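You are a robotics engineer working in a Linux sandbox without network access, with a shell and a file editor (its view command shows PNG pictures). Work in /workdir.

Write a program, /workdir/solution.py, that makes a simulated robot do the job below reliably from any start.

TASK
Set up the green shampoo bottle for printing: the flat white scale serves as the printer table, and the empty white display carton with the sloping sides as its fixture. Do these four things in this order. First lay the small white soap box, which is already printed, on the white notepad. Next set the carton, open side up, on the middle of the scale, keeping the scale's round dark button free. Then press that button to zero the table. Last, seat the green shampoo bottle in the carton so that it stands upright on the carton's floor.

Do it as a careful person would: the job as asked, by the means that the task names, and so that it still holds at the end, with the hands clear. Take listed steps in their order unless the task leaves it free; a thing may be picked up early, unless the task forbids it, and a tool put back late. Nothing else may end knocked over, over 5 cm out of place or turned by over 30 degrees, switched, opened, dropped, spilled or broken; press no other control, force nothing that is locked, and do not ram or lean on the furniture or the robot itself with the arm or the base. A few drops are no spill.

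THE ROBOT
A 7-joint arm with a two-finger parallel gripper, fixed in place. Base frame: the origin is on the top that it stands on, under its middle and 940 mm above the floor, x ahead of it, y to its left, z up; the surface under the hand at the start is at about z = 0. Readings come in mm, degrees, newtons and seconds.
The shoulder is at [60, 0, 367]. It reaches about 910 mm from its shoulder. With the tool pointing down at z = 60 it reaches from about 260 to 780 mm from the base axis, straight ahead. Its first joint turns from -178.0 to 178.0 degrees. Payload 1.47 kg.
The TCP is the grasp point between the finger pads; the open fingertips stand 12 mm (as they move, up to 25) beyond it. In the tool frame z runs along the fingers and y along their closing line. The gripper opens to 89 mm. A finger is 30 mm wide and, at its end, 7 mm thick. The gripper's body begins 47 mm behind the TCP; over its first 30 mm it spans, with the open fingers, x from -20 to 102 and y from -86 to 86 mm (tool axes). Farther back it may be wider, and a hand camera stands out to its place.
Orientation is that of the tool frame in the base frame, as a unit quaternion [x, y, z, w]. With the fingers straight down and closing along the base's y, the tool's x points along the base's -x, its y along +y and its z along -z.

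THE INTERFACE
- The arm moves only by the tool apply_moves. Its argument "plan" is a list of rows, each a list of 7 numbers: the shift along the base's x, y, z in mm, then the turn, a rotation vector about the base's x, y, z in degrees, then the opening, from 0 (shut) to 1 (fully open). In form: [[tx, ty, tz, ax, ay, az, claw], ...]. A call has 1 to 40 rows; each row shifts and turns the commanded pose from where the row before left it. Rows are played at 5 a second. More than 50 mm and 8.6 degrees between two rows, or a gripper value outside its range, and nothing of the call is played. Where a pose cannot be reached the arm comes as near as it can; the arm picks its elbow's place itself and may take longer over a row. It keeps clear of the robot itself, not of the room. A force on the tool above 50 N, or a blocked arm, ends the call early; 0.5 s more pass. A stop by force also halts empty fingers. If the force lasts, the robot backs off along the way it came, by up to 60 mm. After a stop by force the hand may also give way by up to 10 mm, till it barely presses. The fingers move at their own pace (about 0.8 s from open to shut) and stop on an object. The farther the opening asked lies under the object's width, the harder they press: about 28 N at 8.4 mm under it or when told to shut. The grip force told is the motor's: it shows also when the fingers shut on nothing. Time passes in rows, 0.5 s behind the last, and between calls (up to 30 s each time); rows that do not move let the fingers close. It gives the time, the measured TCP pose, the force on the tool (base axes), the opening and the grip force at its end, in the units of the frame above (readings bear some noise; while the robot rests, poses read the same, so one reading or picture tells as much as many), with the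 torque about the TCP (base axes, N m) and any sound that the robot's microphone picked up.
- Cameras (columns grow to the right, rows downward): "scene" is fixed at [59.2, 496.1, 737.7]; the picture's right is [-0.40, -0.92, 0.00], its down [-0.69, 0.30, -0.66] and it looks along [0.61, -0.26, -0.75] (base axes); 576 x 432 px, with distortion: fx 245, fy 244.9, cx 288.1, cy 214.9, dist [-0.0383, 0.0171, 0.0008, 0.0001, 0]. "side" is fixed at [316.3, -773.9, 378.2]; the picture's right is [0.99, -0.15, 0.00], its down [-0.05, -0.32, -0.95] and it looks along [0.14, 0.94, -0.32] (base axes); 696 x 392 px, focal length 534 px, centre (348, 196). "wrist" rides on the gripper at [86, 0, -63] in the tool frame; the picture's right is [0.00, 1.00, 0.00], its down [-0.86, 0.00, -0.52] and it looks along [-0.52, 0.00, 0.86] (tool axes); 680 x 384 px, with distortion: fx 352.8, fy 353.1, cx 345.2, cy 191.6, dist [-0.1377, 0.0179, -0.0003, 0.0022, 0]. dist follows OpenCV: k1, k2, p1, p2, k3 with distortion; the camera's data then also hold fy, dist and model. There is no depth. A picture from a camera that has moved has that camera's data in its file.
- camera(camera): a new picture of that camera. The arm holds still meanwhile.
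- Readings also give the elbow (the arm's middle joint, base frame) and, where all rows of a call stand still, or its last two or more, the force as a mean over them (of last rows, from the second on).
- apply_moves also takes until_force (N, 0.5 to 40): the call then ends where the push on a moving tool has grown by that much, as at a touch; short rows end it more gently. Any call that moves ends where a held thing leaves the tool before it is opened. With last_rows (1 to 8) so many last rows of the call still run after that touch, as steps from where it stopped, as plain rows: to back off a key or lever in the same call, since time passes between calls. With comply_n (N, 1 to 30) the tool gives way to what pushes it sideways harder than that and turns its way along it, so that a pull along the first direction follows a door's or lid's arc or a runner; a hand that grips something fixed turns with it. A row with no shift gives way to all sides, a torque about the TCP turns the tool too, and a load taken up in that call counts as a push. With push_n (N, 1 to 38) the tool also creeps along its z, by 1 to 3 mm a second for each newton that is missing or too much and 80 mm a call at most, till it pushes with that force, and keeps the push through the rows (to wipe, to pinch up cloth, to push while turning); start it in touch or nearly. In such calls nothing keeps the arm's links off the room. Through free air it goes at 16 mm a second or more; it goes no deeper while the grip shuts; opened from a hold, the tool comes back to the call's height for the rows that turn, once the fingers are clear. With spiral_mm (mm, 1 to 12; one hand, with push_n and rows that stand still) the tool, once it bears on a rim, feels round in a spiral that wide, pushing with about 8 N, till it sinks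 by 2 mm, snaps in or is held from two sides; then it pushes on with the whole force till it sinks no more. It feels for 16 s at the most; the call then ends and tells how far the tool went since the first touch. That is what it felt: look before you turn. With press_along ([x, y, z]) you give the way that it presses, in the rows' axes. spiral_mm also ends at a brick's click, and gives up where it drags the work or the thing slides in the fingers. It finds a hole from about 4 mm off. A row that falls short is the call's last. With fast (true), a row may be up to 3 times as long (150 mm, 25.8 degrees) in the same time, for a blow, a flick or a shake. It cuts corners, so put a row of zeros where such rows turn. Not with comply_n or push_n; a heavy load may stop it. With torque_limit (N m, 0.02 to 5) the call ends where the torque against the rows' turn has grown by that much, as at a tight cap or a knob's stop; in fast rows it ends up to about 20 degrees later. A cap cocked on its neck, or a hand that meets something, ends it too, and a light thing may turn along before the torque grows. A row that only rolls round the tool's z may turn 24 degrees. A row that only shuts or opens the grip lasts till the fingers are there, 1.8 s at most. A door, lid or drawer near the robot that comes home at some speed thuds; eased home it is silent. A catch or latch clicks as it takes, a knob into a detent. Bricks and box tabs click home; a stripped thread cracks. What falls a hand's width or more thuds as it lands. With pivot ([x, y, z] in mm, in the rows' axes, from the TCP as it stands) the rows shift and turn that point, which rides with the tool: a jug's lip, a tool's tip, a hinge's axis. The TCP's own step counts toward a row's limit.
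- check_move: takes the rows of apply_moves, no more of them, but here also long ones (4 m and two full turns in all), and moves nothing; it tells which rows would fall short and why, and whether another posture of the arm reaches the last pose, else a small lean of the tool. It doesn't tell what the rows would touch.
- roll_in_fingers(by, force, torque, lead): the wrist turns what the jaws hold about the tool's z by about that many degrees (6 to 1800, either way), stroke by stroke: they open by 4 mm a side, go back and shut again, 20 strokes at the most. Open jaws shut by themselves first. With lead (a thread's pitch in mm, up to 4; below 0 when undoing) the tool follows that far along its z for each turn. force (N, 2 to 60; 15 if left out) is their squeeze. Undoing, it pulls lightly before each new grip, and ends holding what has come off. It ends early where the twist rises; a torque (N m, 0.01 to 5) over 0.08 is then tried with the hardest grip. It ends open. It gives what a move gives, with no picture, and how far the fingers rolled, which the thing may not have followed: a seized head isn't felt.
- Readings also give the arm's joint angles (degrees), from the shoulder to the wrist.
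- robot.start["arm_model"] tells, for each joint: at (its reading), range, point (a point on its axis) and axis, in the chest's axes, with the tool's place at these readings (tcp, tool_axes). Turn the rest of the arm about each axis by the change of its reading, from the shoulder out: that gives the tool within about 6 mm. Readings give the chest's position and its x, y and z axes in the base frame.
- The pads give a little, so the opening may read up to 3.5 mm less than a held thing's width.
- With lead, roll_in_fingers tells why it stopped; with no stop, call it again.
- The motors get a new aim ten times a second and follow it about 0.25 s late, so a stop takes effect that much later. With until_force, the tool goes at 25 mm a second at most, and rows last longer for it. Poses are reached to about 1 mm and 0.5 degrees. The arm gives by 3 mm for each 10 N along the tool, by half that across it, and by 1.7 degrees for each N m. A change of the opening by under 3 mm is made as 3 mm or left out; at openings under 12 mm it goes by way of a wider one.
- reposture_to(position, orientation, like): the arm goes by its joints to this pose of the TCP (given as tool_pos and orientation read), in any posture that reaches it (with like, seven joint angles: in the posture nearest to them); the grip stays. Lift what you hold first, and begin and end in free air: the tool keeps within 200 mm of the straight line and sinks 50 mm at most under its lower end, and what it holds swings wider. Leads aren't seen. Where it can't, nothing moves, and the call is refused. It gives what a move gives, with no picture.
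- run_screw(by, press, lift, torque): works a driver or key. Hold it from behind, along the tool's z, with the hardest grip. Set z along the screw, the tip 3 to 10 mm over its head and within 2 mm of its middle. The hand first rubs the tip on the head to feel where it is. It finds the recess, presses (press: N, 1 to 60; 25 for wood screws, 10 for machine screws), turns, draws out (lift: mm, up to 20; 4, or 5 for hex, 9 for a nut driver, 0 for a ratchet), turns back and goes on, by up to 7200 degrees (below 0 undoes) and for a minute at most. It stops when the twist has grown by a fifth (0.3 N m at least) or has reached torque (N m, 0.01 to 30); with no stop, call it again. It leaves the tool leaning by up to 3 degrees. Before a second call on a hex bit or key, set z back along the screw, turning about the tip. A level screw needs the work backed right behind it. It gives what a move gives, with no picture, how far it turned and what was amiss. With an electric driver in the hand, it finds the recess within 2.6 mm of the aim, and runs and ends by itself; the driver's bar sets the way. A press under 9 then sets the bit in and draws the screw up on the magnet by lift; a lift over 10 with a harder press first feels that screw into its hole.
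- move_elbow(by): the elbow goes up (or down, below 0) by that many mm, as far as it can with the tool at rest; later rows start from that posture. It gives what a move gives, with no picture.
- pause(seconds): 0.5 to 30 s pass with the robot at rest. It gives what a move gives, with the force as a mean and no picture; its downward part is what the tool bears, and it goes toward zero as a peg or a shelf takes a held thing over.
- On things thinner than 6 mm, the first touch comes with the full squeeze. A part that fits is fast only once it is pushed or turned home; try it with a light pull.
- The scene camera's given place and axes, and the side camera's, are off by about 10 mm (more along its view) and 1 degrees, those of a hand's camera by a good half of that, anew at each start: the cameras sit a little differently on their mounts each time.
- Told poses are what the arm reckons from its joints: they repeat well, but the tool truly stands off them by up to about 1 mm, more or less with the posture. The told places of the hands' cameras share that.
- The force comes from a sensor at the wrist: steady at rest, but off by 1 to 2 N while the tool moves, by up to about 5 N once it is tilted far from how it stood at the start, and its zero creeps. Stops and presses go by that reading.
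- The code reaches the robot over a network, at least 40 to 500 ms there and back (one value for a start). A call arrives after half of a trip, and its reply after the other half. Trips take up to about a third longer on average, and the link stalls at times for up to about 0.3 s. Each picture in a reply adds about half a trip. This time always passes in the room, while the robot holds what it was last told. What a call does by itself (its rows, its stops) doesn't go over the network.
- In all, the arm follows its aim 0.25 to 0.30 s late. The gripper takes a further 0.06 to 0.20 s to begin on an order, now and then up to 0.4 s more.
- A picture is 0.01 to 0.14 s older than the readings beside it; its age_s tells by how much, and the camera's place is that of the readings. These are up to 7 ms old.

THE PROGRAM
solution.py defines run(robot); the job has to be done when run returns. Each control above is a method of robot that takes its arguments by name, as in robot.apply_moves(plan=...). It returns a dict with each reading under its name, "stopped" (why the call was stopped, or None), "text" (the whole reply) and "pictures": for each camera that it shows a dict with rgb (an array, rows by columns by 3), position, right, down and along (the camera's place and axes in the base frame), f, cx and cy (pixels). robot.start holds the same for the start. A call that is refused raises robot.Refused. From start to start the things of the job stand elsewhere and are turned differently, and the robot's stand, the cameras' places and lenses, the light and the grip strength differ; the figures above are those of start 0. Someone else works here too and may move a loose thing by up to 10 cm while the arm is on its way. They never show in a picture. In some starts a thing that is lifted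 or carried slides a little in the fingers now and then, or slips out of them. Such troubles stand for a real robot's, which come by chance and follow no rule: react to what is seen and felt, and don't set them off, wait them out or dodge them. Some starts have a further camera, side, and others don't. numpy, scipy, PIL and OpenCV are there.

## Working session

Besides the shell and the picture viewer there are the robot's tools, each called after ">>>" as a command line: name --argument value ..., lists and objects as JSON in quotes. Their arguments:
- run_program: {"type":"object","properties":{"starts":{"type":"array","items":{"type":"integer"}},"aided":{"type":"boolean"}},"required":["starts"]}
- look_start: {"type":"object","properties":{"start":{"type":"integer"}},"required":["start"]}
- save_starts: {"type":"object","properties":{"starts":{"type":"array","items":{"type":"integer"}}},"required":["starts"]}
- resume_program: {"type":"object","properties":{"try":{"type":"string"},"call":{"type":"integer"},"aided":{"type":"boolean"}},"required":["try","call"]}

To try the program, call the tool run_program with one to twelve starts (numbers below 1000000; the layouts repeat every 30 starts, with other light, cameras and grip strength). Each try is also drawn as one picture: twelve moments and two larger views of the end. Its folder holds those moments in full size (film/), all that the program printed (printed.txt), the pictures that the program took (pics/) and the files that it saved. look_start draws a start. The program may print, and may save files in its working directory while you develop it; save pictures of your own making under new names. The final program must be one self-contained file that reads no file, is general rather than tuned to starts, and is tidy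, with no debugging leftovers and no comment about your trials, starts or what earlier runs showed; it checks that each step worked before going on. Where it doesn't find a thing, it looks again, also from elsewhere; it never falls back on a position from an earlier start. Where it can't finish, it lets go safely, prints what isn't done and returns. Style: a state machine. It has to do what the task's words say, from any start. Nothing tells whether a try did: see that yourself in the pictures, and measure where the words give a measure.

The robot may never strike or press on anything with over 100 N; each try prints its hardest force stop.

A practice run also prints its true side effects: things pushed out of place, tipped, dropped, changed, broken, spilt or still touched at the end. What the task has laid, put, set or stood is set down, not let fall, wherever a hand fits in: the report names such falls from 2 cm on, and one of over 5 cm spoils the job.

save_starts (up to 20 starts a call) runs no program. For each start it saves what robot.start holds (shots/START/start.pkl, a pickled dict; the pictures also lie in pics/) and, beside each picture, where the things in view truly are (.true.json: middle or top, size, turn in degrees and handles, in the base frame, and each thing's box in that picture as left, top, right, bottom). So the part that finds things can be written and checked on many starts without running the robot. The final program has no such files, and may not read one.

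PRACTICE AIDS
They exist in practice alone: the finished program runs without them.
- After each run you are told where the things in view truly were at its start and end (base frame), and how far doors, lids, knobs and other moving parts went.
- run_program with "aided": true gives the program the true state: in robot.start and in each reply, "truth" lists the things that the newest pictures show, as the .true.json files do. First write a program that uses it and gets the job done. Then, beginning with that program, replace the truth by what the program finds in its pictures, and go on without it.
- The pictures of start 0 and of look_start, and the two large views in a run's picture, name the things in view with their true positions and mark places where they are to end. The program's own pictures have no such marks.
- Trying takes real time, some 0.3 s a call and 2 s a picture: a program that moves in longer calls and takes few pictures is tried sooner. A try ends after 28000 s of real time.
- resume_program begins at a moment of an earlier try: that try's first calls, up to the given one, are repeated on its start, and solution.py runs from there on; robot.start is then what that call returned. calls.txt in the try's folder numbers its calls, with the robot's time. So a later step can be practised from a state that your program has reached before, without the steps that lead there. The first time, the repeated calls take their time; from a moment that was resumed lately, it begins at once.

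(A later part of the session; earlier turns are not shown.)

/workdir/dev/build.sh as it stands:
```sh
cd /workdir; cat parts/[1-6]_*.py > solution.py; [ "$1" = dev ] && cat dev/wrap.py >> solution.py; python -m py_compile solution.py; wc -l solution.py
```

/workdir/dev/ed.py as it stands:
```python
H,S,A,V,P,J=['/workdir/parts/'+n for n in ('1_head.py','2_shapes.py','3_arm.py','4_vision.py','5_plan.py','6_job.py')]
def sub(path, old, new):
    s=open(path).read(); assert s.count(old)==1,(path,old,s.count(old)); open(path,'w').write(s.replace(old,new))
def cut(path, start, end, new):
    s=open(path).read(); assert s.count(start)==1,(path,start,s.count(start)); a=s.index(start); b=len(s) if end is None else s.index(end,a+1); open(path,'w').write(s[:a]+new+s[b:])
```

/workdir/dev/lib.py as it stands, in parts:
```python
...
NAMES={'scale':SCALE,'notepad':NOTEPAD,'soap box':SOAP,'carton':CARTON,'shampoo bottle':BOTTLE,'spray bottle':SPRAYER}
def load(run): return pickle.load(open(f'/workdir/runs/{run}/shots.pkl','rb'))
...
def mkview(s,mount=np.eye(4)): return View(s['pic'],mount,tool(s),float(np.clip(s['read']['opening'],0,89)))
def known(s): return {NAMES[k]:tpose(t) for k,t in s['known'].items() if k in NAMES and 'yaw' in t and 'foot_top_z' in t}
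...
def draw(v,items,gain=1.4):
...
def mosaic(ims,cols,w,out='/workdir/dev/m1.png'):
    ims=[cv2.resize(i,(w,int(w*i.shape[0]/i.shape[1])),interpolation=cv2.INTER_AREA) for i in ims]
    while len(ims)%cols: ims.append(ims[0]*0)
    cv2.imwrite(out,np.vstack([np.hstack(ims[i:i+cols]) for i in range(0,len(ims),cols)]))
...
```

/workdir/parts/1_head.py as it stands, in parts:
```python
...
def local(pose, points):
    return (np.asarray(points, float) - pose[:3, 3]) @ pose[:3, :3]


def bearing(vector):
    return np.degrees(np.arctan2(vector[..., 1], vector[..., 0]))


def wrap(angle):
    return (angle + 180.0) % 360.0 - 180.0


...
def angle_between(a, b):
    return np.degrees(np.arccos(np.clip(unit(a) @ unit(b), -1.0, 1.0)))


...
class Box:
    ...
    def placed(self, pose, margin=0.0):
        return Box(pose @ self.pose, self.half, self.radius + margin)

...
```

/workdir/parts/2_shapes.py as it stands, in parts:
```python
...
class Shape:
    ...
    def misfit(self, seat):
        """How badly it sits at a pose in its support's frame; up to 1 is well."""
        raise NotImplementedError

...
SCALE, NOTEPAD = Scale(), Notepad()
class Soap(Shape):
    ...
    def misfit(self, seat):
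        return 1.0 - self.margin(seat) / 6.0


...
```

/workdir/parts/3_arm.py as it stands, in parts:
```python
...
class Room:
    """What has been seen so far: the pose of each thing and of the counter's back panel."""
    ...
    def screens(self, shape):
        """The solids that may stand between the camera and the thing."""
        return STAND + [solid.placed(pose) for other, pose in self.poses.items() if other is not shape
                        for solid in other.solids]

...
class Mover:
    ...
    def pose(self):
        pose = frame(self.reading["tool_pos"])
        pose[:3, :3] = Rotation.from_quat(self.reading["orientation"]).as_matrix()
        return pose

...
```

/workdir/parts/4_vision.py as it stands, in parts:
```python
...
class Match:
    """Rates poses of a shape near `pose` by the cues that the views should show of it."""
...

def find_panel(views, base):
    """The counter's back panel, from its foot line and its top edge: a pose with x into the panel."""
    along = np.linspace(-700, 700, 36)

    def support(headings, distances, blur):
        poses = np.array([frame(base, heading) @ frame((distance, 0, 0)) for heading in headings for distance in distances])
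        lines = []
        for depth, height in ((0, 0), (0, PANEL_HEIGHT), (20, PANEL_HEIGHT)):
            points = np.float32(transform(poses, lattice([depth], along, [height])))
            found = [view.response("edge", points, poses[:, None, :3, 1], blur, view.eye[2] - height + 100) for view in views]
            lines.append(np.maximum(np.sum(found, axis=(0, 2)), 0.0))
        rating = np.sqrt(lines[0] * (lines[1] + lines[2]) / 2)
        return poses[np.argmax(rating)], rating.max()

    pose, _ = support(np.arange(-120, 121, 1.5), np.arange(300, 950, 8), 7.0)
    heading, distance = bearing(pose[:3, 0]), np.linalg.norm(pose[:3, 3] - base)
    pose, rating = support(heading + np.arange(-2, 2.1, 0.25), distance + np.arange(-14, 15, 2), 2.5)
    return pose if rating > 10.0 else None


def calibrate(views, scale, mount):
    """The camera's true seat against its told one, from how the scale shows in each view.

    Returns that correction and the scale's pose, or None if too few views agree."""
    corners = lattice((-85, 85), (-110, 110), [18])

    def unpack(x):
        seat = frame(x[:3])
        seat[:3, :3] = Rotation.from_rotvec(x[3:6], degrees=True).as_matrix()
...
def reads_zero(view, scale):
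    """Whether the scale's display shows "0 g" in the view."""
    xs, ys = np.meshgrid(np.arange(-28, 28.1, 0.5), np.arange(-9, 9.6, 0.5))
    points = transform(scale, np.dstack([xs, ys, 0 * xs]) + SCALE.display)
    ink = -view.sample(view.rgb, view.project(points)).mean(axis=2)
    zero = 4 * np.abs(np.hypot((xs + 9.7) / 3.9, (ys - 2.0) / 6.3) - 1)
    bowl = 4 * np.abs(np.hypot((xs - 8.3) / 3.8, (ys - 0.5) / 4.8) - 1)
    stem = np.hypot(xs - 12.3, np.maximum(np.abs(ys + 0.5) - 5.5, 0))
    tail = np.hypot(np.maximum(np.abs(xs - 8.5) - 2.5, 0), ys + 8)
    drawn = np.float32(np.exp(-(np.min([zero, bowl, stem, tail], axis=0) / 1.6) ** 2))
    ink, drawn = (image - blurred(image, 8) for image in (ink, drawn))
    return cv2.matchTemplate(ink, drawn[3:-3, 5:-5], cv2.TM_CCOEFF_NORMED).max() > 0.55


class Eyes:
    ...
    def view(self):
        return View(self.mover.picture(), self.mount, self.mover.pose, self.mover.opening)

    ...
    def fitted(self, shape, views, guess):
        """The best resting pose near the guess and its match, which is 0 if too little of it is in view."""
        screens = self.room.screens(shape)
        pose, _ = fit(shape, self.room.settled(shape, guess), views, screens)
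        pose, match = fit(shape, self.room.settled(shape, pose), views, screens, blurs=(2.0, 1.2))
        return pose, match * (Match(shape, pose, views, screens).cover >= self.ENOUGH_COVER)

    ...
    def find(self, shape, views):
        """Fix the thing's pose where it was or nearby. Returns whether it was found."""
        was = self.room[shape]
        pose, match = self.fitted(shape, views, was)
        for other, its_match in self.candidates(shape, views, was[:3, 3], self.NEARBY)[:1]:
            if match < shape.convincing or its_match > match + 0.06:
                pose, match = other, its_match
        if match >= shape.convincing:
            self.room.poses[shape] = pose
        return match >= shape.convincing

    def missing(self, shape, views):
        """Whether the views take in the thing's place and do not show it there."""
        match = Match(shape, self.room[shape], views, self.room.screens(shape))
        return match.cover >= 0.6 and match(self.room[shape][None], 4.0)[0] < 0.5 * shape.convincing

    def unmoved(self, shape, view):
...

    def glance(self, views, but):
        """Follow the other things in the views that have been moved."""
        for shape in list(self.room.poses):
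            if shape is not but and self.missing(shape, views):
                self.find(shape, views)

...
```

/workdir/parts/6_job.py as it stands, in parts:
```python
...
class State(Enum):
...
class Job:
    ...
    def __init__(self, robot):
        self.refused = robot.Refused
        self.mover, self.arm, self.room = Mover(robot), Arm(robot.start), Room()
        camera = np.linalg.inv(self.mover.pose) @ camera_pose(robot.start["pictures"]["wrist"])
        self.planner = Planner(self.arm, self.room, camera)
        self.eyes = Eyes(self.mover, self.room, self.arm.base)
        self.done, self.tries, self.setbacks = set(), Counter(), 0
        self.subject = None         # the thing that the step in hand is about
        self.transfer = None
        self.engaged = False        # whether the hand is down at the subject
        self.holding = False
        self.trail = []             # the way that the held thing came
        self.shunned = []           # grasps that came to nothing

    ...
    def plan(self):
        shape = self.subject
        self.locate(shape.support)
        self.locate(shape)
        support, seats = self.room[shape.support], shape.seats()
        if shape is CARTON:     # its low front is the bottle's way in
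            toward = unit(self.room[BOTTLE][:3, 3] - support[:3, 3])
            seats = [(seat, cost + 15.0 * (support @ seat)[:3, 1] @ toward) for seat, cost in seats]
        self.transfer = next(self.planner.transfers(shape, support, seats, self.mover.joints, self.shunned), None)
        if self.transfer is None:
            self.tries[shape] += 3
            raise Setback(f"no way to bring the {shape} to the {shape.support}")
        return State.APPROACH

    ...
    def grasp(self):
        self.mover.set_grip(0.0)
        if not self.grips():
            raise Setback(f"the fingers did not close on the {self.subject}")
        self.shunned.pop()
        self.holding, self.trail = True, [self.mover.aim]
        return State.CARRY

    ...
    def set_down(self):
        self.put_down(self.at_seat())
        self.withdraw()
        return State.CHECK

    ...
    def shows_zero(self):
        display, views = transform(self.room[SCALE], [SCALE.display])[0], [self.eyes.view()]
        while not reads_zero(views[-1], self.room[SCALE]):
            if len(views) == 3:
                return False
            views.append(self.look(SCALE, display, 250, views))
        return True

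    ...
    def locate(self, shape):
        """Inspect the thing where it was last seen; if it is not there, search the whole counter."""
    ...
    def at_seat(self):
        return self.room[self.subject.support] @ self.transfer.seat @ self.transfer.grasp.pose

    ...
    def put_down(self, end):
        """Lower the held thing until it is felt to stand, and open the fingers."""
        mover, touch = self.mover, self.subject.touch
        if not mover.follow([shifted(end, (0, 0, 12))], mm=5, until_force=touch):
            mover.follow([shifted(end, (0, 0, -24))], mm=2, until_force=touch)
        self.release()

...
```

View /workdir/dev/m1.png

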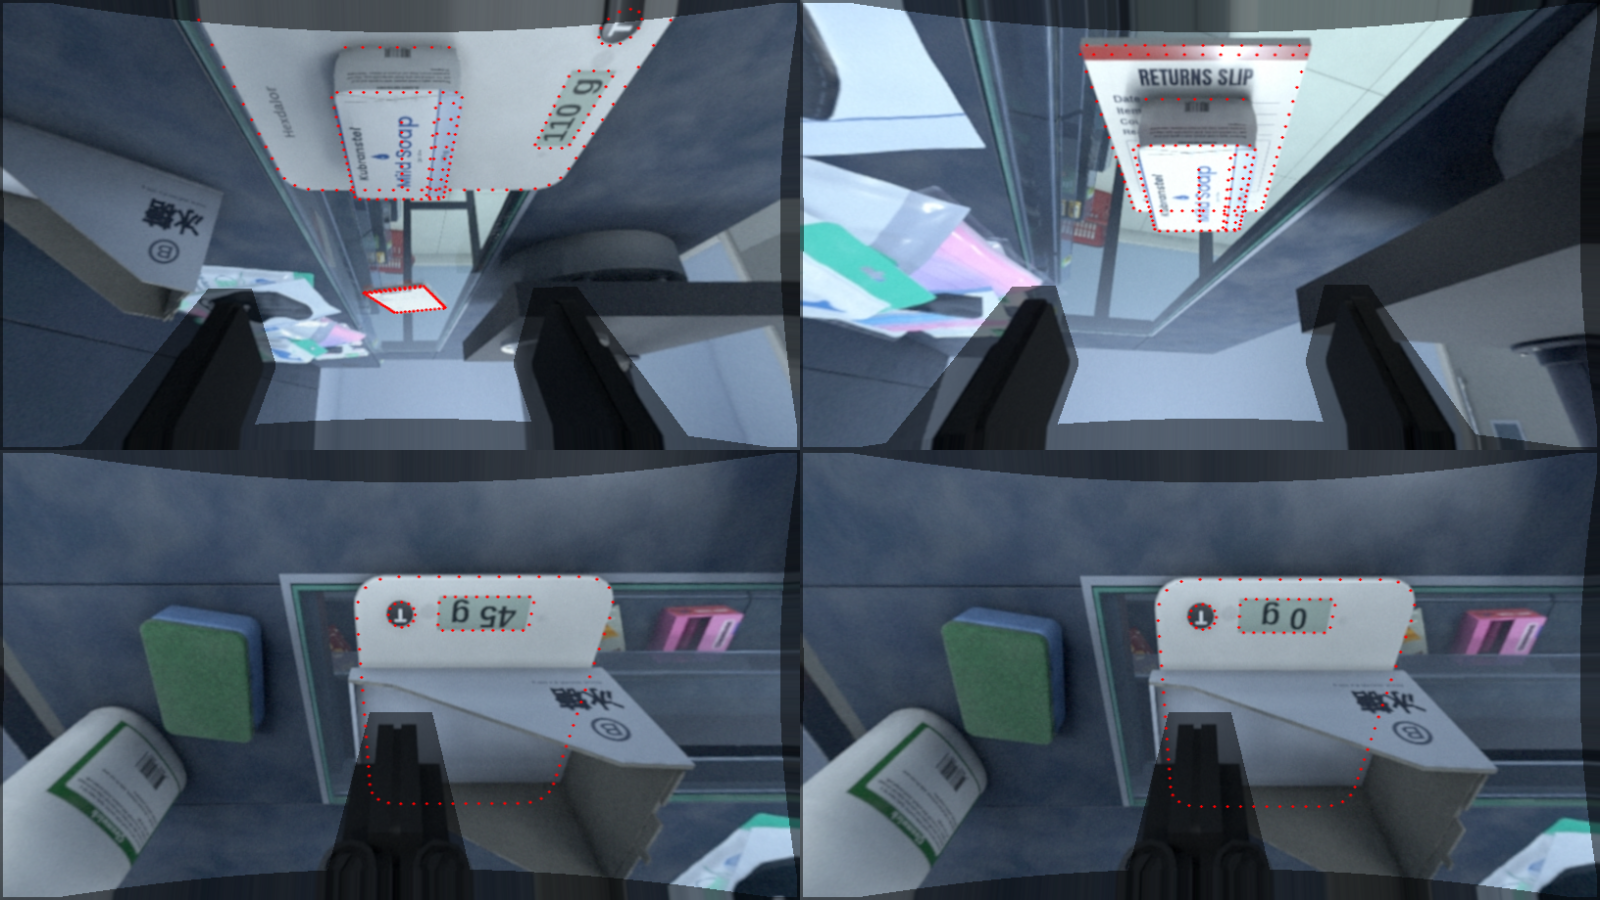

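```bash
cd /workdir; python - <<'E'
exec(open('/workdir/dev/ed.py').read())
sub(V,"drawn[3:-3, 5:-5], cv2.TM_CCOEFF_NORMED).max() > 0.55","drawn[2:-2, 3:-3], cv2.TM_CCOEFF_NORMED).max() > 0.6")
sub(V,"if match < shape.convincing or its_match > match + 0.06:","if its_match > match + 0.09:")
sub(V,'''        match = Match(shape, self.room[shape], views, self.room.screens(shape))
        return match.cover >= 0.6 and match(self.room[shape][None], 4.0)[0] < 0.5 * shape.convincing
''','''        pose = self.room[shape]
        views = [view for view in views if angle_between(view.eye - pose[:3, 3], pose[:3, 2]) < 58]
        if not views:
            return False
        match = Match(shape, pose, views, self.room.screens(shape))
        return match.cover >= 0.6 and match(pose[None], 4.0)[0] < 0.5 * shape.convincing
''')
sub(V,'''    def glance(self''','''    def shows_zero(self, view):
        return reads_zero(view, self.fitted(SCALE, [view], self.room[SCALE])[0])

    def glance(self''')
sub(J,"while not reads_zero(views[-1], self.room[SCALE]):","while not self.eyes.shows_zero(views[-1]):")
sub(J,'''        self.locate(shape)
        support, seats''','''        self.locate(shape)
        if shape in self.placed and self.room.misfit(shape) <= 1.0:
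            self.done.add(shape)
            return State.CHOOSE
        support, seats''')
sub(J,'''        self.shunned.pop()
''','''        self.shunned.pop()
        self.placed.discard(self.subject)
''')
sub(J,'''        self.put_down(self.at_seat())
''','''        self.put_down(self.at_seat())
        self.placed.add(self.subject)
''')
sub(J,'''        self.subject = None  ''','''        self.placed = set()         # the things that the hand has set down at their seats
        self.subject = None  ''')
E
bash dev/build.sh dev
```

```text
1628 solution.py
```

>>> run_program --starts '[6,7]' --aided true

```text
start 6: the program ran to its end; ended at 352 s after 126 calls; force stops 0; side effects: none; picture: runs/007_start6/film.png
truly, at the start (base frame, mm): soap box middle [317.0, 34.0, 35.0], turned -45.0 degrees; returns pad middle [66.0, 289.0, 3.0], turned 64.0 degrees; display carton middle [467.0, 216.0, 48.0], turned 84.0 degrees; kitchen scale pan top [317.0, 34.0, 18.0], turned -45.0 degrees; shampoo bottle middle [741.0, 134.0, 91.0], turned 130.0 degrees; display carton top [467.0, 216.0, 3.0], turned 84.0 degrees; kitchen scale middle [304.0, 21.0, 9.0], turned -45.0 degrees; spray bottle trigger middle [523.0, -179.0, 225.0], turned to -0.0 degrees (shut 0.0, open 20.0); spray bottle middle [544.0, -148.0, 135.0], turned 55.0 degrees; sponge middle [417.0, -141.0, 16.0]
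truly, at the end (base frame, mm): soap box middle [66.0, 293.0, 23.0], turned 64.0 degrees; returns pad middle [66.0, 289.0, 3.0], turned 64.0 degrees; display carton middle [312.0, 38.0, 65.0], turned 45.0 degrees; kitchen scale pan top [317.0, 34.0, 18.0], turned -45.0 degrees; kitchen scale tare button middle [282.0, -78.0, 19.0], slid to -0.0 (shut 0.0, open 2.0); shampoo bottle middle [309.0, 39.0, 112.0], turned -155.0 degrees; display carton top [312.0, 38.0, 21.0], turned 45.0 degrees; kitchen scale middle [304.0, 21.0, 9.0], turned -45.0 degrees; black cloth mask pack middle [182.0, 476.0, 27.0], turned 54.0 degrees; kids mask pack middle [223.0, 466.0, 6.0], turned 121.0 degrees; pink and green mask pack middle [216.0, 506.0, 22.0], turned 151.0 degrees; sponge middle [417.0, -141.0, 16.0]
truly, parts that move: spray bottle trigger turns from 0 (shut) to 20 (open) degrees: -0 at the start, -0 to -0 on the way, -0 at the end; kitchen scale tare button slides from 0 (shut) to 2 (open) mm: -0 at the start, -0 to 1.7 on the way, -0 at the end; barcode scanner trigger turns from 0 (shut) to 12 (open) degrees: -0 at the start, -0 to -0 on the way, -0 at the end
Done.

start 7: the program ran to its end; ended at 402 s after 173 calls; force stops 0; side effects: none; picture: runs/007_start7/film.png
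truly, at the start (base frame, mm): soap box middle [450.0, 248.0, 35.0], turned 0.0 degrees; returns pad middle [259.0, 191.0, 3.0], turned -13.0 degrees; display carton middle [405.0, 470.0, 48.0], turned 169.0 degrees; kitchen scale pan top [450.0, 248.0, 18.0], turned 0.0 degrees; kitchen scale tare button middle [505.0, 144.0, 19.0], slid to -0.0 (shut 0.0, open 2.0); shampoo bottle middle [521.0, 528.0, 91.0], turned 84.0 degrees; display carton top [405.0, 470.0, 3.0], turned 169.0 degrees; kitchen scale middle [450.0, 230.0, 9.0], turned 0.0 degrees; spray bottle trigger middle [746.0, 244.0, 225.0], turned to -0.0 degrees (shut 0.0, open 20.0); sponge middle [645.0, 195.0, 16.0]; spray bottle middle [740.0, 280.0, 135.0], turned 100.0 degrees
truly, at the end (base frame, mm): soap box middle [258.0, 186.0, 23.0], turned 77.0 degrees; returns pad middle [259.0, 191.0, 3.0], turned -13.0 degrees; display carton middle [448.0, 246.0, 65.0], turned 90.0 degrees; kitchen scale pan top [450.0, 248.0, 18.0], turned 0.0 degrees; kitchen scale tare button middle [505.0, 144.0, 19.0], slid to -0.0 (shut 0.0, open 2.0); shampoo bottle middle [449.0, 247.0, 112.0], turned 39.0 degrees; display carton top [448.0, 246.0, 21.0], turned 90.0 degrees; spray bottle trigger middle [746.0, 244.0, 225.0], turned to -0.0 degrees (shut 0.0, open 20.0); spray bottle middle [740.0, 280.0, 135.0], turned 100.0 degrees; kitchen scale middle [450.0, 230.0, 9.0], turned 0.0 degrees; sponge middle [645.0, 195.0, 16.0]
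truly, parts that move: kitchen scale tare button slides from 0 (shut) to 2 (open) mm: -0 at the start, -0 to 1.5 on the way, -0 at the end; spray bottle trigger turns from 0 (shut) to 20 (open) degrees: -0 at the start, -0 to -0 on the way, -0 at the end
CARRY: the notepad has been moved
Done.
```

```bash
cd /workdir; cat runs/007_start6/dev.txt | cut -c1-200; echo; cat runs/007_start7/dev.txt | cut -c1-200
```

```text
   0.0 SURVEY 
  22.4    reposture [-78. -36.  -2. 130.  -1.  70.   1.]
  26.9    reposture [-40. -36.   0. 130.   0.  70.  -0.]
  34.8    reposture [ 39. -36.   1. 130.   0.  70.  -0.]
  37.7    align True [-0.  -2.7  2.5] [-0.2   0.05  0.02] err [-3  1  0] 0
  37.7    cands spray bottle [([545, -145, 0], 0.7), ([971, -477, 0], 0.59)] err [1 3 0] -3
  37.7    cands shampoo bottle [([739, 136, 0], 0.79)] err [-2  2  0] 
  37.7    cands carton [([466, 215, 0], 0.62)] err [-1 -1  0] 0
  37.7    cands notepad [([63, 289, 0], 0.55), ([1121, -417, 0], 0.46)] err [-3  0  0] 0
  37.7    cands soap box [([314, 34, 18], 0.77), ([415, -140, 0], 0.48)] err [-3  0  0] 0
  37.7    cands soap box [([315, 34, 18], 0.76)] err [-2  0  0] 0
  37.7    panel (np.float64(-416.0), np.float64(89.6))
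  71.7    find scale #10 n1 True m 0.63 cov 0.97 at [302  23   0] err [-2  2  0] 1
  77.2    find scale #11 n2 True m 0.64 cov 1.00 at [303  23   0] err [-1  2  0] 1
  77.2    align True [ 2.6 -2.7  1.7] [-0.16 -0.17  0.08] err [-2  1  0] 0
  77.2 PLAN soap box
  97.0    reposture [ 91. -21.   4. 151.  -7.  60. 144.]
  97.0    find notepad #12 n1 True m 0.76 cov 0.98 at [ 64 289   0] err [-2  0  0] 0
 101.5    find notepad #13 n2 True m 0.79 cov 1.00 at [ 65 289   0] err [-1  0  0] 0
 108.2    find soap box #14 n1 True m 0.76 cov 0.80 at [316  34  18] err [-1  0  0] 0
 114.6    reposture [ -3. -39.   1. 159.   0.  59.  73.]
 114.6    find soap box #15 n2 True m 0.66 cov 0.84 at [315  34  18] err [-2  0  0] 0
 114.6 APPROACH soap box
 121.1    find soap box #16 n1 True m 0.64 cov 0.84 at [315  34  18] err [-2  0  0] 0
 124.6    find soap box #17 n1 True m 0.54 cov 0.84 at [316  35  18] err [-1  1  0] 0
 130.0 GRASP soap box
 132.1    grip 0.0 -> 61.1
 132.1 CARRY soap box
 132.1    way [43, 43, 52, 43, 43, 25, 25, 34, 34, 34, 34] grasp [ 1.  0. 31.] tilt -15 J [ 10.  14.  -4. 159.  39.  20.  13.]
 143.8    [truth] soap box [317.0, 34.0, 35.0] -45.0 -> [65.0, 291.0, 48.0] 64.0 tilt 2
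 143.8    find notepad #18 n1 True m 0.75 cov 0.67 at [ 65 292   0] err [-1  3  0] 0
 143.8 SET_DOWN soap box
 149.5    stop: stopped in row 7: the force on the tool changed by as much as was asked; the commanded pose now lies on the ro dz 28.4 F [-0.2, 0.3, -1.0] open 61.1
 151.1    grip 86.0 -> 86.4
 153.6 CHECK soap box
 157.6    reposture [ 81. -24.   2. 151.   2.  52.  37.]
 157.6    [truth] soap box [65.0, 291.0, 48.0] 64.0 -> [66.0, 293.0, 23.0] 64.0 tilt 0
 157.6    find soap box #19 n1 True m 0.59 cov 0.84 at [ 65 293   6] err [-1  0  0] -1
 162.9    find soap box #20 n2 True m 0.48 cov 0.90 at [ 64 294   6] err [-2  1  0] 0
 162.9    find notepad #20 n2 True m 0.63 cov 1.00 at [ 64 290   0] err [-2  1  0] 0
 162.9 PLAN carton
 171.1    find scale #21 n1 True m 0.70 cov 0.97 at [303  21   0] err [-1  0  0] 0
 178.1    reposture [ 52.   2.  12. 143. -31.  77. 158.]
 178.1    find scale #22 n2 True m 0.66 cov 1.00 at [303  21   0] err [-1  0  0] 0
 183.4    find carton #23 n1 True m 0.53 cov 0.90 at [467 218   0] err [0 2 0] 0
 188.9    find carton #24 n2 True m 0.52 cov 1.00 at [467 217   0] err [0 1 0] 0
 188.9 APPROACH carton
 197.5    find carton #25 n1 True m 0.56 cov 0.56 at [471 217   0] err [4 1 0] 0
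 201.5    find carton #26 n1 False m 0.44 cov 0.44 at [471 217   0] err [4 1 0] 0
 206.5 GRASP carton
 208.3    grip 0.0 -> 2.9
 208.3 CARRY carton
 208.3    way [25, 25, 43, 43, 43, 43, 43, 43, 43, 43, 43] grasp [60. 59. 88.] tilt -15 J [ 31.  29.   4. 120.  12.  43.  31.]
 214.7    [truth] carton [467.0, 216.0, 48.0] 84.0 -> [313.0, 37.0, 85.0] 45.0 tilt 3
 214.7    find scale #27 n1 False m 0.17 cov 0.09 at [303  21   0] err [-1  0  0] 0
 214.7 SET_DOWN carton
 220.1    stop: stopped in row 4: the force on the tool changed by as much as was asked; the commanded pose now lies on the ro dz 33.3 F [-0.2, 0.0, 0.7] open 2.9
 221.7    grip 27.0 -> 26.9
 224.2 CHECK carton
 226.6    [truth] carton [313.0, 37.0, 85.0] 45.0 -> [312.0, 38.0, 66.0] 45.0 tilt 0
 226.6    find carton #28 n1 True m 0.57 cov 0.93 at [313  38  18] err [1 0 0] 0
 231.7    find carton #29 n2 True m 0.60 cov 1.00 at [311  36  18] err [-1 -2  0] 0
 231.7    find scale #29 n2 True m 0.68 cov 0.97 at [303  22   0] err [-1  1  0] 0
 231.7 ZERO scale
 243.0    reposture [ -4. -23.  -1. 169. -18.  40. -51.]
 243.0    find scale #30 n1 True m 0.58 cov 0.48 at [302  21   0] err [-2  0  0] 0
 250.5    stop: stopped in row 12: the force on the tool changed by as much as was asked; the commanded pose now lies on the r dz 7.0 F [-0.2, 0.0, 2.5] open 0.0
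 253.3 PLAN shampoo bottle
 257.1    find carton #32 n1 True m 0.60 cov 0.90 at [312  38  18] err [0 0 0] -1
 262.1    find carton #33 n2 True m 0.55 cov 1.00 at [308  38  18] err [-4  0  0] 0
 269.2    find shampoo bottle #34 n1 True m 0.84 cov 1.00 at [740 137   0] err [-1  3  0] 
 279.2    reposture [-1. 35. -0. 73. 16. 70. 98.]
 279.2    find shampoo bottle #35 n2 True m 0.84 cov 1.00 at [740 137   0] err [-1  3  0] 
 279.2 APPROACH shampoo bottle
 284.9    find shampoo bottle #36 n1 True m 0.79 cov 1.00 at [739 136   0] err [-2  2  0] 
 288.4    find shampoo bottle #37 n1 True m 0.76 cov 0.96 at [740 136   0] err [-1  2  0] 
 292.6 GRASP shampoo bottle
 294.4    grip 0.0 -> 23.7
 294.4 CARRY shampoo bottle
 294.4    way [25, 25, 25, 25, 25, 25, 42, 70, 88, 97, 74] grasp [ -4.  -4. 180.] tilt -30 J [  6.  39.   4.  95.  36.  26. 113.]
 303.5    [truth] shampoo bottle [741.0, 134.0, 91.0] 130.0 -> [309.0, 39.0, 165.0] -155.0 tilt 0
 303.5    find carton #38 n1 False m 0.27 cov 0.17 at [308  38  18] err [-4  0  0] 0
 303.5 SET_DOWN shampoo bottle
 310.4    stop: stopped in row 8: the force on the tool changed by as much as was asked; the commanded pose now lies on the ro dz 23.8 F [-0.2, 0.1, -2.4] open 23.7
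 312.1    grip 48.0 -> 48.0
 314.6 CHECK shampoo bottle
 317.7    [truth] shampoo bottle [309.0, 39.0, 165.0] -155.0 -> [309.0, 39.0, 112.0] -155.0 tilt 0
 317.7    find shampoo bottle #39 n1 False m 0.33 cov 1.00 at [309  39  21] err [0 0 0] 
 322.9    find shampoo bottle #40 n2 True m 0.58 cov 1.00 at [308  40  21] err [-1  1  0] 
 322.9    find carton #40 n2 True m 0.65 cov 0.92 at [312  38  18] err [0 0 0] -1
 322.9 REVIEW 
 333.1    reposture [ 91. -22.   4. 148.  -7.  63. 143.]
 333.1    find soap box #41 n1 True m 0.63 cov 0.80 at [ 65 294   6] err [-1  1  0] 0
 339.8    elbow [ 90.  25.  43. 116. -37.  94. 167.]
 339.8    reposture [ 90.  25.  43. 116. -37.  94. 167.]
 339.8    find soap box #42 n2 True m 0.61 cov 0.86 at [ 65 294   6] err [-1  1  0] 0
 339.8    find notepad #42 n2 True m 0.78 cov 1.00 at [ 65 290   0] err [-1  1  0] 0
 347.0    find carton #43 n1 True m 0.56 cov 1.00 at [313  38  18] err [1 0 0] 0
 351.3    find carton #44 n2 True m 0.54 cov 1.00 at [313  38  18] err [1 0 0] 0
 351.3    find scale #44 n2 True m 0.66 cov 1.00 at [303  21   0] err [-1  0  0] 0
 351.3    find shampoo bottle #44 n2 True m 0.68 cov 1.00 at [308  40  21] err [-1  1  0] 
 351.3 END done ['shampoo bottle', 'carton', 'scale', 'soap box'] cpu 174 pics 45 setbacks 0

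   0.0 SURVEY 
  17.0    elbow [-47. -51. -15. 146. -26.  36.  19.]
  17.0    reposture [-47. -51. -15. 146. -26.  36.  19.]
  20.9    reposture [-78. -36.  -2. 130.  -1.  69.   1.]
  25.4    reposture [-40. -36.   0. 130.   0.  69.   0.]
  32.1    reposture [ 39. -36.   1. 130.   1.  70.  -0.]
  34.8    align True [-2.  -2.7  6.7] [-0.13 -0.13  0.07] err [ 1 -1  0] 0
  34.8    cands spray bottle [([738, 283, 0], 0.75), ([769, 251, 0], 0.59)] err [-2  3  0] -13
  34.8    cands shampoo bottle [([522, 526, 0], 0.72)] err [ 0 -2  0] 
  34.8    cands carton [([406, 469, 0], 0.52)] err [ 1 -1  0] 0
  34.8    cands notepad [([259, 190, 0], 0.86), ([-538, -215, 0], 0.6), ([-526, -106, 0], 0.51)] err [ 0 -1  0] 0
  34.8    cands soap box [([450, 246, 18], 0.68), ([-459, 458, 0], 0.47), ([643, 192, 0], 0.45)] err [ 0 -2  0] 0
  34.8    cands soap box [([450, 246, 18], 0.68)] err [ 0 -2  0] 0
  34.8    panel None
  80.8    elbow [-52. -51. -18. 149. -40.  21.  29.]
  80.8    reposture [-52. -51. -18. 149. -40.  21.  29.]
  84.1    elbow [-49. -42. -18. 134. -20.  59.  16.]
  84.1    reposture [-49. -42. -18. 134. -20.  59.  16.]
  95.0    reposture [ 51. -38.   1. 134.   1.  56.  -1.]
  97.2    panel (np.float64(-415.0), np.float64(90.0))
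 106.5    find scale #22 n1 True m 0.59 cov 0.96 at [450 228   0] err [ 0 -2  0] 0
 111.5    find scale #23 n2 True m 0.56 cov 1.00 at [450 227   0] err [ 0 -3  0] 0
 111.5    align True [-1.8 -4.9  7. ] [-0.37 -0.09  0.14] err [ 0 -2  0] 0
 111.5 PLAN soap box
 125.8    find notepad #24 n1 True m 0.79 cov 1.00 at [259 190   0] err [ 0 -1  0] 0
 131.1    reposture [  -5.   12.    0.  131.   29.   78. -156.]
 131.1    find notepad #25 n2 True m 0.80 cov 1.00 at [259 190   0] err [ 0 -1  0] 0
 136.0    find soap box #26 n1 True m 0.70 cov 0.80 at [450 246  18] err [ 0 -2  0] 0
 141.4    find soap box #27 n2 True m 0.63 cov 0.84 at [450 246  18] err [ 0 -2  0] 0
 141.4 APPROACH soap box
 151.5    find soap box #28 n1 True m 0.60 cov 0.84 at [450 246  18] err [ 0 -2  0] 0
 154.9    find soap box #29 n1 True m 0.54 cov 0.84 at [451 247  18] err [ 1 -1  0] 0
 159.8 GRASP soap box
 161.9    grip 0.0 -> 61.3
 161.9 CARRY soap box
 161.9    way [43, 43, 43, 43, 43, 43, 43, 43, 34, 34, 34] grasp [ 1.  0. 31.] tilt -15 J [ 27.  36.   2. 116.   9.  42.  22.]
 169.6    [truth] soap box [450.0, 248.0, 35.0] 0.0 -> [259.0, 189.0, 51.0] 77.0 tilt 0
 169.6    find notepad #30 n1 True m 0.73 cov 0.51 at [290 326   0] err [ 31 135   0] 180
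 169.6 !! SETBACK Setback the notepad has been moved
 169.6 RECOVER soap box
 180.4    stop: stopped in row 9: the force on the tool changed by as much as was asked; the commanded pose now lies on the ro dz 24.6 F [0.5, 1.0, 0.3] open 61.3
 181.8    grip 86.0 -> 86.4
 184.2 PLAN soap box
 187.1    [truth] soap box [259.0, 189.0, 51.0] 77.0 -> [450.0, 247.0, 35.0] 0.0 tilt 0
 187.1    find notepad #31 n1 True m 0.64 cov 0.97 at [259 190   0] err [ 0 -1  0] 0
 190.6    find notepad #32 n2 True m 0.73 cov 1.00 at [259 190   0] err [ 0 -1  0] 0
 194.9    find soap box #33 n1 True m 0.71 cov 0.80 at [450 246  18] err [ 0 -1  0] 0
 199.6    find soap box #34 n2 True m 0.59 cov 0.90 at [451 245  18] err [ 1 -2  0] 0
 199.6 APPROACH soap box
 206.6    find soap box #35 n1 True m 0.60 cov 0.84 at [451 246  18] err [ 1 -1  0] 0
 209.7    find soap box #36 n1 True m 0.53 cov 0.84 at [451 246  18] err [ 1 -1  0] 1
 214.1 GRASP soap box
 215.8    grip 0.0 -> 61.3
 215.8 CARRY soap box
 215.8    way [43, 43, 43, 43, 43, 43, 43, 43, 34, 34, 34] grasp [ 1.  0. 31.] tilt -15 J [ 27.  36.   3. 116.   8.  42.  22.]
 223.3    [truth] soap box [450.0, 247.0, 35.0] 0.0 -> [258.0, 188.0, 51.0] 77.0 tilt 0
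 223.3    find notepad #37 n1 True m 0.60 cov 0.52 at [258 187   0] err [-1 -4  0] 0
 223.3 SET_DOWN soap box
 228.7    stop: stopped in row 9: the force on the tool changed by as much as was asked; the commanded pose now lies on the ro dz 24.5 F [0.4, 0.9, 1.4] open 61.3
 230.1    grip 86.0 -> 86.4
 232.4 CHECK soap box
 235.1    [truth] soap box [258.0, 188.0, 51.0] 77.0 -> [258.0, 186.0, 23.0] 77.0 tilt 0
 235.1    find soap box #38 n1 True m 0.57 cov 0.84 at [259 184   6] err [ 1 -2  0] 1
 240.5    find soap box #39 n2 True m 0.50 cov 0.88 at [259 185   6] err [ 1 -1  0] 0
 240.5    find notepad #39 n2 True m 0.76 cov 1.00 at [259 189   0] err [ 0 -2  0] 0
 240.5 PLAN carton
 246.0    find scale #40 n1 True m 0.57 cov 0.99 at [450 229   0] err [ 0 -1  0] 0
 250.7    find scale #41 n2 True m 0.55 cov 1.00 at [450 228   0] err [ 0 -2  0] 0
 255.9    find carton #42 n1 True m 0.41 cov 0.82 at [407 469   0] err [ 2 -1  0] 0
 262.7    reposture [  68.   11.   -0.  116.  -18.   49. -101.]
 262.7    find carton #43 n2 True m 0.44 cov 1.00 at [407 469   0] err [ 2 -1  0] 0
 262.7 APPROACH carton
 271.5    find carton #44 n1 True m 0.41 cov 0.58 at [405 472   0] err [0 2 0] 0
 274.8    find carton #45 n1 False m 0.32 cov 0.47 at [405 472   0] err [0 2 0] 0
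 279.1 GRASP carton
 280.7    grip 0.0 -> 2.7
 280.7 CARRY carton
 280.7    way [25, 43, 43, 43, 43, 43, 47, 61, 52, 43, 43] grasp [60. 62. 85.] tilt 0 J [ 65.  31.  -8. 120.   8.  30. -28.]
 290.0    [truth] carton [405.0, 470.0, 48.0] 169.0 -> [448.0, 247.0, 91.0] 90.0 tilt 0
 290.0    find scale #46 n1 False m 0.24 cov 0.16 at [450 228   0] err [ 0 -2  0] 0
 290.0 SET_DOWN carton
 295.0    stop: stopped in row 9: the force on the tool changed by as much as was asked; the commanded pose now lies on the ro dz 23.7 F [0.1, 0.5, 0.8] open 2.7
 296.4    grip 27.0 -> 26.7
 298.7 CHECK carton
 302.3    reposture [ 35.  -8.   0. 132. -10.  46.  41.]
 302.3    [truth] carton [448.0, 247.0, 91.0] 90.0 -> [448.0, 246.0, 66.0] 90.0 tilt 0
 302.3    find carton #47 n1 True m 0.47 cov 0.93 at [450 244  18] err [ 2 -2  0] 0
 307.7    find carton #48 n2 True m 0.53 cov 1.00 at [450 244  18] err [ 2 -2  0] 0
 307.7    find scale #48 n2 True m 0.63 cov 0.99 at [450 229   0] err [ 0 -1  0] 0
 307.7 ZERO scale
 313.5    find scale #49 n1 True m 0.66 cov 0.66 at [450 228   0] err [ 0 -2  0] 0
 321.0    stop: stopped in row 14: the force on the tool changed by as much as was asked; the commanded pose now lies on the r dz 6.8 F [-0.1, 0.9, 2.2] open 0.0
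 323.6 PLAN shampoo bottle
 326.7    find carton #51 n1 True m 0.53 cov 0.82 at [449 244  18] err [ 1 -2  0] 0
 331.5    find carton #52 n2 True m 0.51 cov 0.99 at [450 244  18] err [ 2 -2  0] 0
 336.4    find shampoo bottle #53 n1 True m 0.72 cov 1.00 at [521 527   0] err [ 0 -1  0] 
 342.2    find shampoo bottle #54 n2 True m 0.73 cov 1.00 at [522 526   0] err [ 0 -2  0] 
 342.2 APPROACH shampoo bottle
 347.3    find shampoo bottle #55 n1 True m 0.76 cov 1.00 at [522 526   0] err [ 0 -2  0] 
 350.0    find shampoo bottle #56 n1 True m 0.66 cov 1.00 at [522 525   0] err [ 1 -3  0] 
 353.9 GRASP shampoo bottle
 355.7    grip 0.0 -> 23.5
 355.7 CARRY shampoo bottle
 355.7    way [25, 25, 25, 25, 25, 25, 28, 70, 70, 70, 52] grasp [  0.   0. 176.] tilt 0 J [ 41.  59.  15.  54. -14.  69. 114.]
 363.6    [truth] shampoo bottle [521.0, 528.0, 91.0] 84.0 -> [450.0, 247.0, 143.0] 39.0 tilt 0
 363.6    find carton #57 n1 True m 0.49 cov 0.70 at [449 243  18] err [ 1 -3  0] 0
 363.6 SET_DOWN shampoo bottle
 369.0    stop: stopped in row 9: the force on the tool changed by as much as was asked; the commanded pose now lies on the ro dz 22.9 F [0.5, 1.2, -1.8] open 23.5
 370.4    grip 48.0 -> 47.5
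 372.7 CHECK shampoo bottle
 375.0    [truth] shampoo bottle [450.0, 247.0, 143.0] 39.0 -> [449.0, 247.0, 112.0] 39.0 tilt 0
 375.0    find shampoo bottle #58 n1 True m 0.66 cov 1.00 at [449 244  21] err [ 0 -3  0] 
 379.4    find shampoo bottle #59 n2 True m 0.57 cov 1.00 at [450 245  21] err [ 1 -2  0] 
 379.4    find carton #59 n2 True m 0.54 cov 1.00 at [450 244  18] err [ 2 -2  0] 0
 379.4 REVIEW 
 384.7    find soap box #60 n1 True m 0.71 cov 0.80 at [259 185   6] err [ 1 -1  0] 0
 389.0    find soap box #61 n2 True m 0.64 cov 0.84 at [259 185   6] err [ 1 -1  0] 1
 389.0    find notepad #61 n2 True m 0.76 cov 1.00 at [260 189   0] err [ 1 -2  0] 0
 395.7    find carton #62 n1 True m 0.52 cov 0.79 at [449 245  18] err [ 1 -1  0] -1
 401.4    find carton #63 n2 True m 0.46 cov 1.00 at [449 246  18] err [1 0 0] 0
 401.4    find scale #63 n2 True m 0.54 cov 1.00 at [450 229   0] err [ 0 -1  0] 0
 401.4    find shampoo bottle #63 n2 True m 0.54 cov 1.00 at [450 246  21] err [ 1 -1  0] 
 401.4 END done ['shampoo bottle', 'carton', 'scale', 'soap box'] cpu 200 pics 64 setbacks 1
```

```bash
cd /workdir; cat >> dev/lib.py <<'E'
def rview(s): return mkview(s,s['mount'])
def rroom(s):
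    r=Room(); r.poses={NAMES[k]:v for k,v in s['room'].items()}; r.panel=s['panel']; return r
def show(items,cols=3,w=640,gain=1.3,raw=False):
    ims=[]; cache={}
    for run,i in items:
        if run not in cache: cache[run]=load(run)
        s=cache[run][i]; v=rview(s); K=known(s)
        im=draw(v,[] if raw else [(NAMES[k],p,(0,255,255)) for k,p in s['room'].items() if local(v.pose,p[:3,3])[2]>20],gain)
        cv2.putText(im,f'{run} #{i} {s["tag"]}',(5,20),0,.6,(0,255,0),1); ims.append(im)
    mosaic(ims,cols,w)
E
python - <<'E'
exec(open('/workdir/dev/lib.py').read())
show([('007_start7',30),('007_start7',42),('007_start7',44),('007_start7',45),('007_start6',39),('007_start6',20)])
E
grep -n -i "refus" runs/007_start7/calls.txt runs/007_start7/log.txt runs/007_start6/log.txt | cut -c1-330 | head -5; head -c 900 runs/007_start7/calls.txt
```

```text
1 2.0 s apply_moves
2 6.6 s apply_moves
3 6.7 s camera
4 9.0 s apply_moves
5 9.2 s camera
6 11.4 s apply_moves
7 11.4 s camera
8 13.7 s apply_moves
9 13.8 s camera
10 16.0 s apply_moves
11 17.0 s move_elbow
12 17.1 s camera
13 19.4 s apply_moves
14 20.9 s reposture_to
15 21.0 s camera
16 23.8 s apply_moves
17 25.4 s reposture_to
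18 25.4 s camera
19 27.9 s apply_moves
20 28.0 s camera
21 30.6 s apply_moves
22 32.1 s reposture_to
23 32.2 s camera
24 34.8 s apply_moves
25 35.0 s camera
26 67.2 s apply_moves
27 67.3 s camera
28 69.6 s apply_moves
29 69.7 s camera
30 72.0 s apply_moves
31 72.2 s camera
32 74.4 s apply_moves
33 74.6 s camera
34 76.9 s apply_moves
35 77.0 s camera
36 79.8 s apply_moves
37 80.8 s move_elbow
38 80.9 s camera
39 83.0 s apply_moves
40 84.1 s move_elbow
41 84.2 s camera
42 86.3 s apply_moves
43 86.4 s camera
44 88.7 s apply_moves
45 88.8 s camera
46 91.3 s apply_movgrep: runs/007_start7/log.txt: No such file or directory
grep: runs/007_start6/log.txt: No such file or directory
```

View /workdir/dev/m1.png

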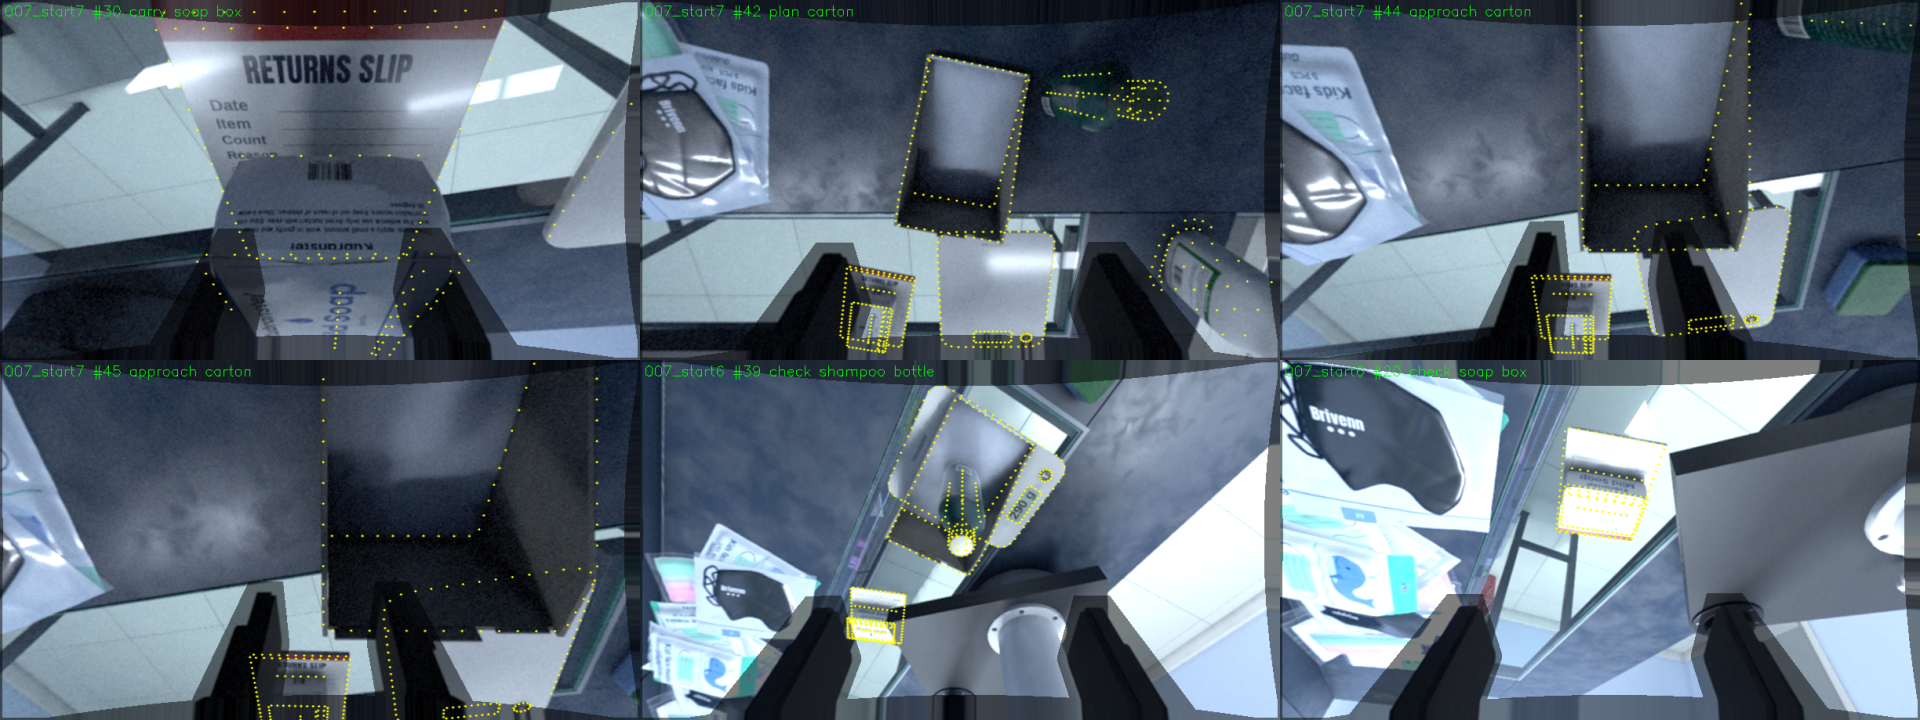

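```bash
cd /workdir; python - <<'E'
exec(open('/workdir/dev/lib.py').read())
src=open('/workdir/parts/4_vision.py').read(); a=src.index('def find_panel'); b=src.index('def calibrate')
exec(src[a:b].replace("    return pose if rating > 10.0 else None","    return pose,rating").replace("        return poses[np.argmax(rating)], rating.max()","        k=np.argmax(rating); print('   ',[round(float(l[k]),1) for l in lines]); return poses[k], rating.max()"))
for run,rng in (('007_start7',range(10)),('007_start7',range(10,22)),('007_start6',range(10))):
    sh=load(run); m=sh[22]['mount']; vs=[mkview(sh[i],m) for i in rng]; S=known(sh[22])[SCALE]
    p,r=find_panel(vs,np.array([60.,0,0])); print(run,r,local(p,S[:3,3]),wrap(bearing(p[:3,0])-bearing(S[:3,0])))
show([('007_start7',i) for i in range(9)],3,560,raw=True)
E
```

```text
    [33.9, 2.9, 4.2]
    [44.0, 3.1, 2.0]
007_start7 10.553046 [-130.3  -388.99    0.  ] 89.75
    [34.0, 5.0, 24.9]
    [39.1, 2.2, 24.5]
007_start7 22.845472 [-414. -390.    0.] 90.0
    [55.1, 2.3, 21.3]
    [77.0, 0.7, 23.1]
007_start6 30.273403 [-414.62 -157.68    0.  ] 90.0
```

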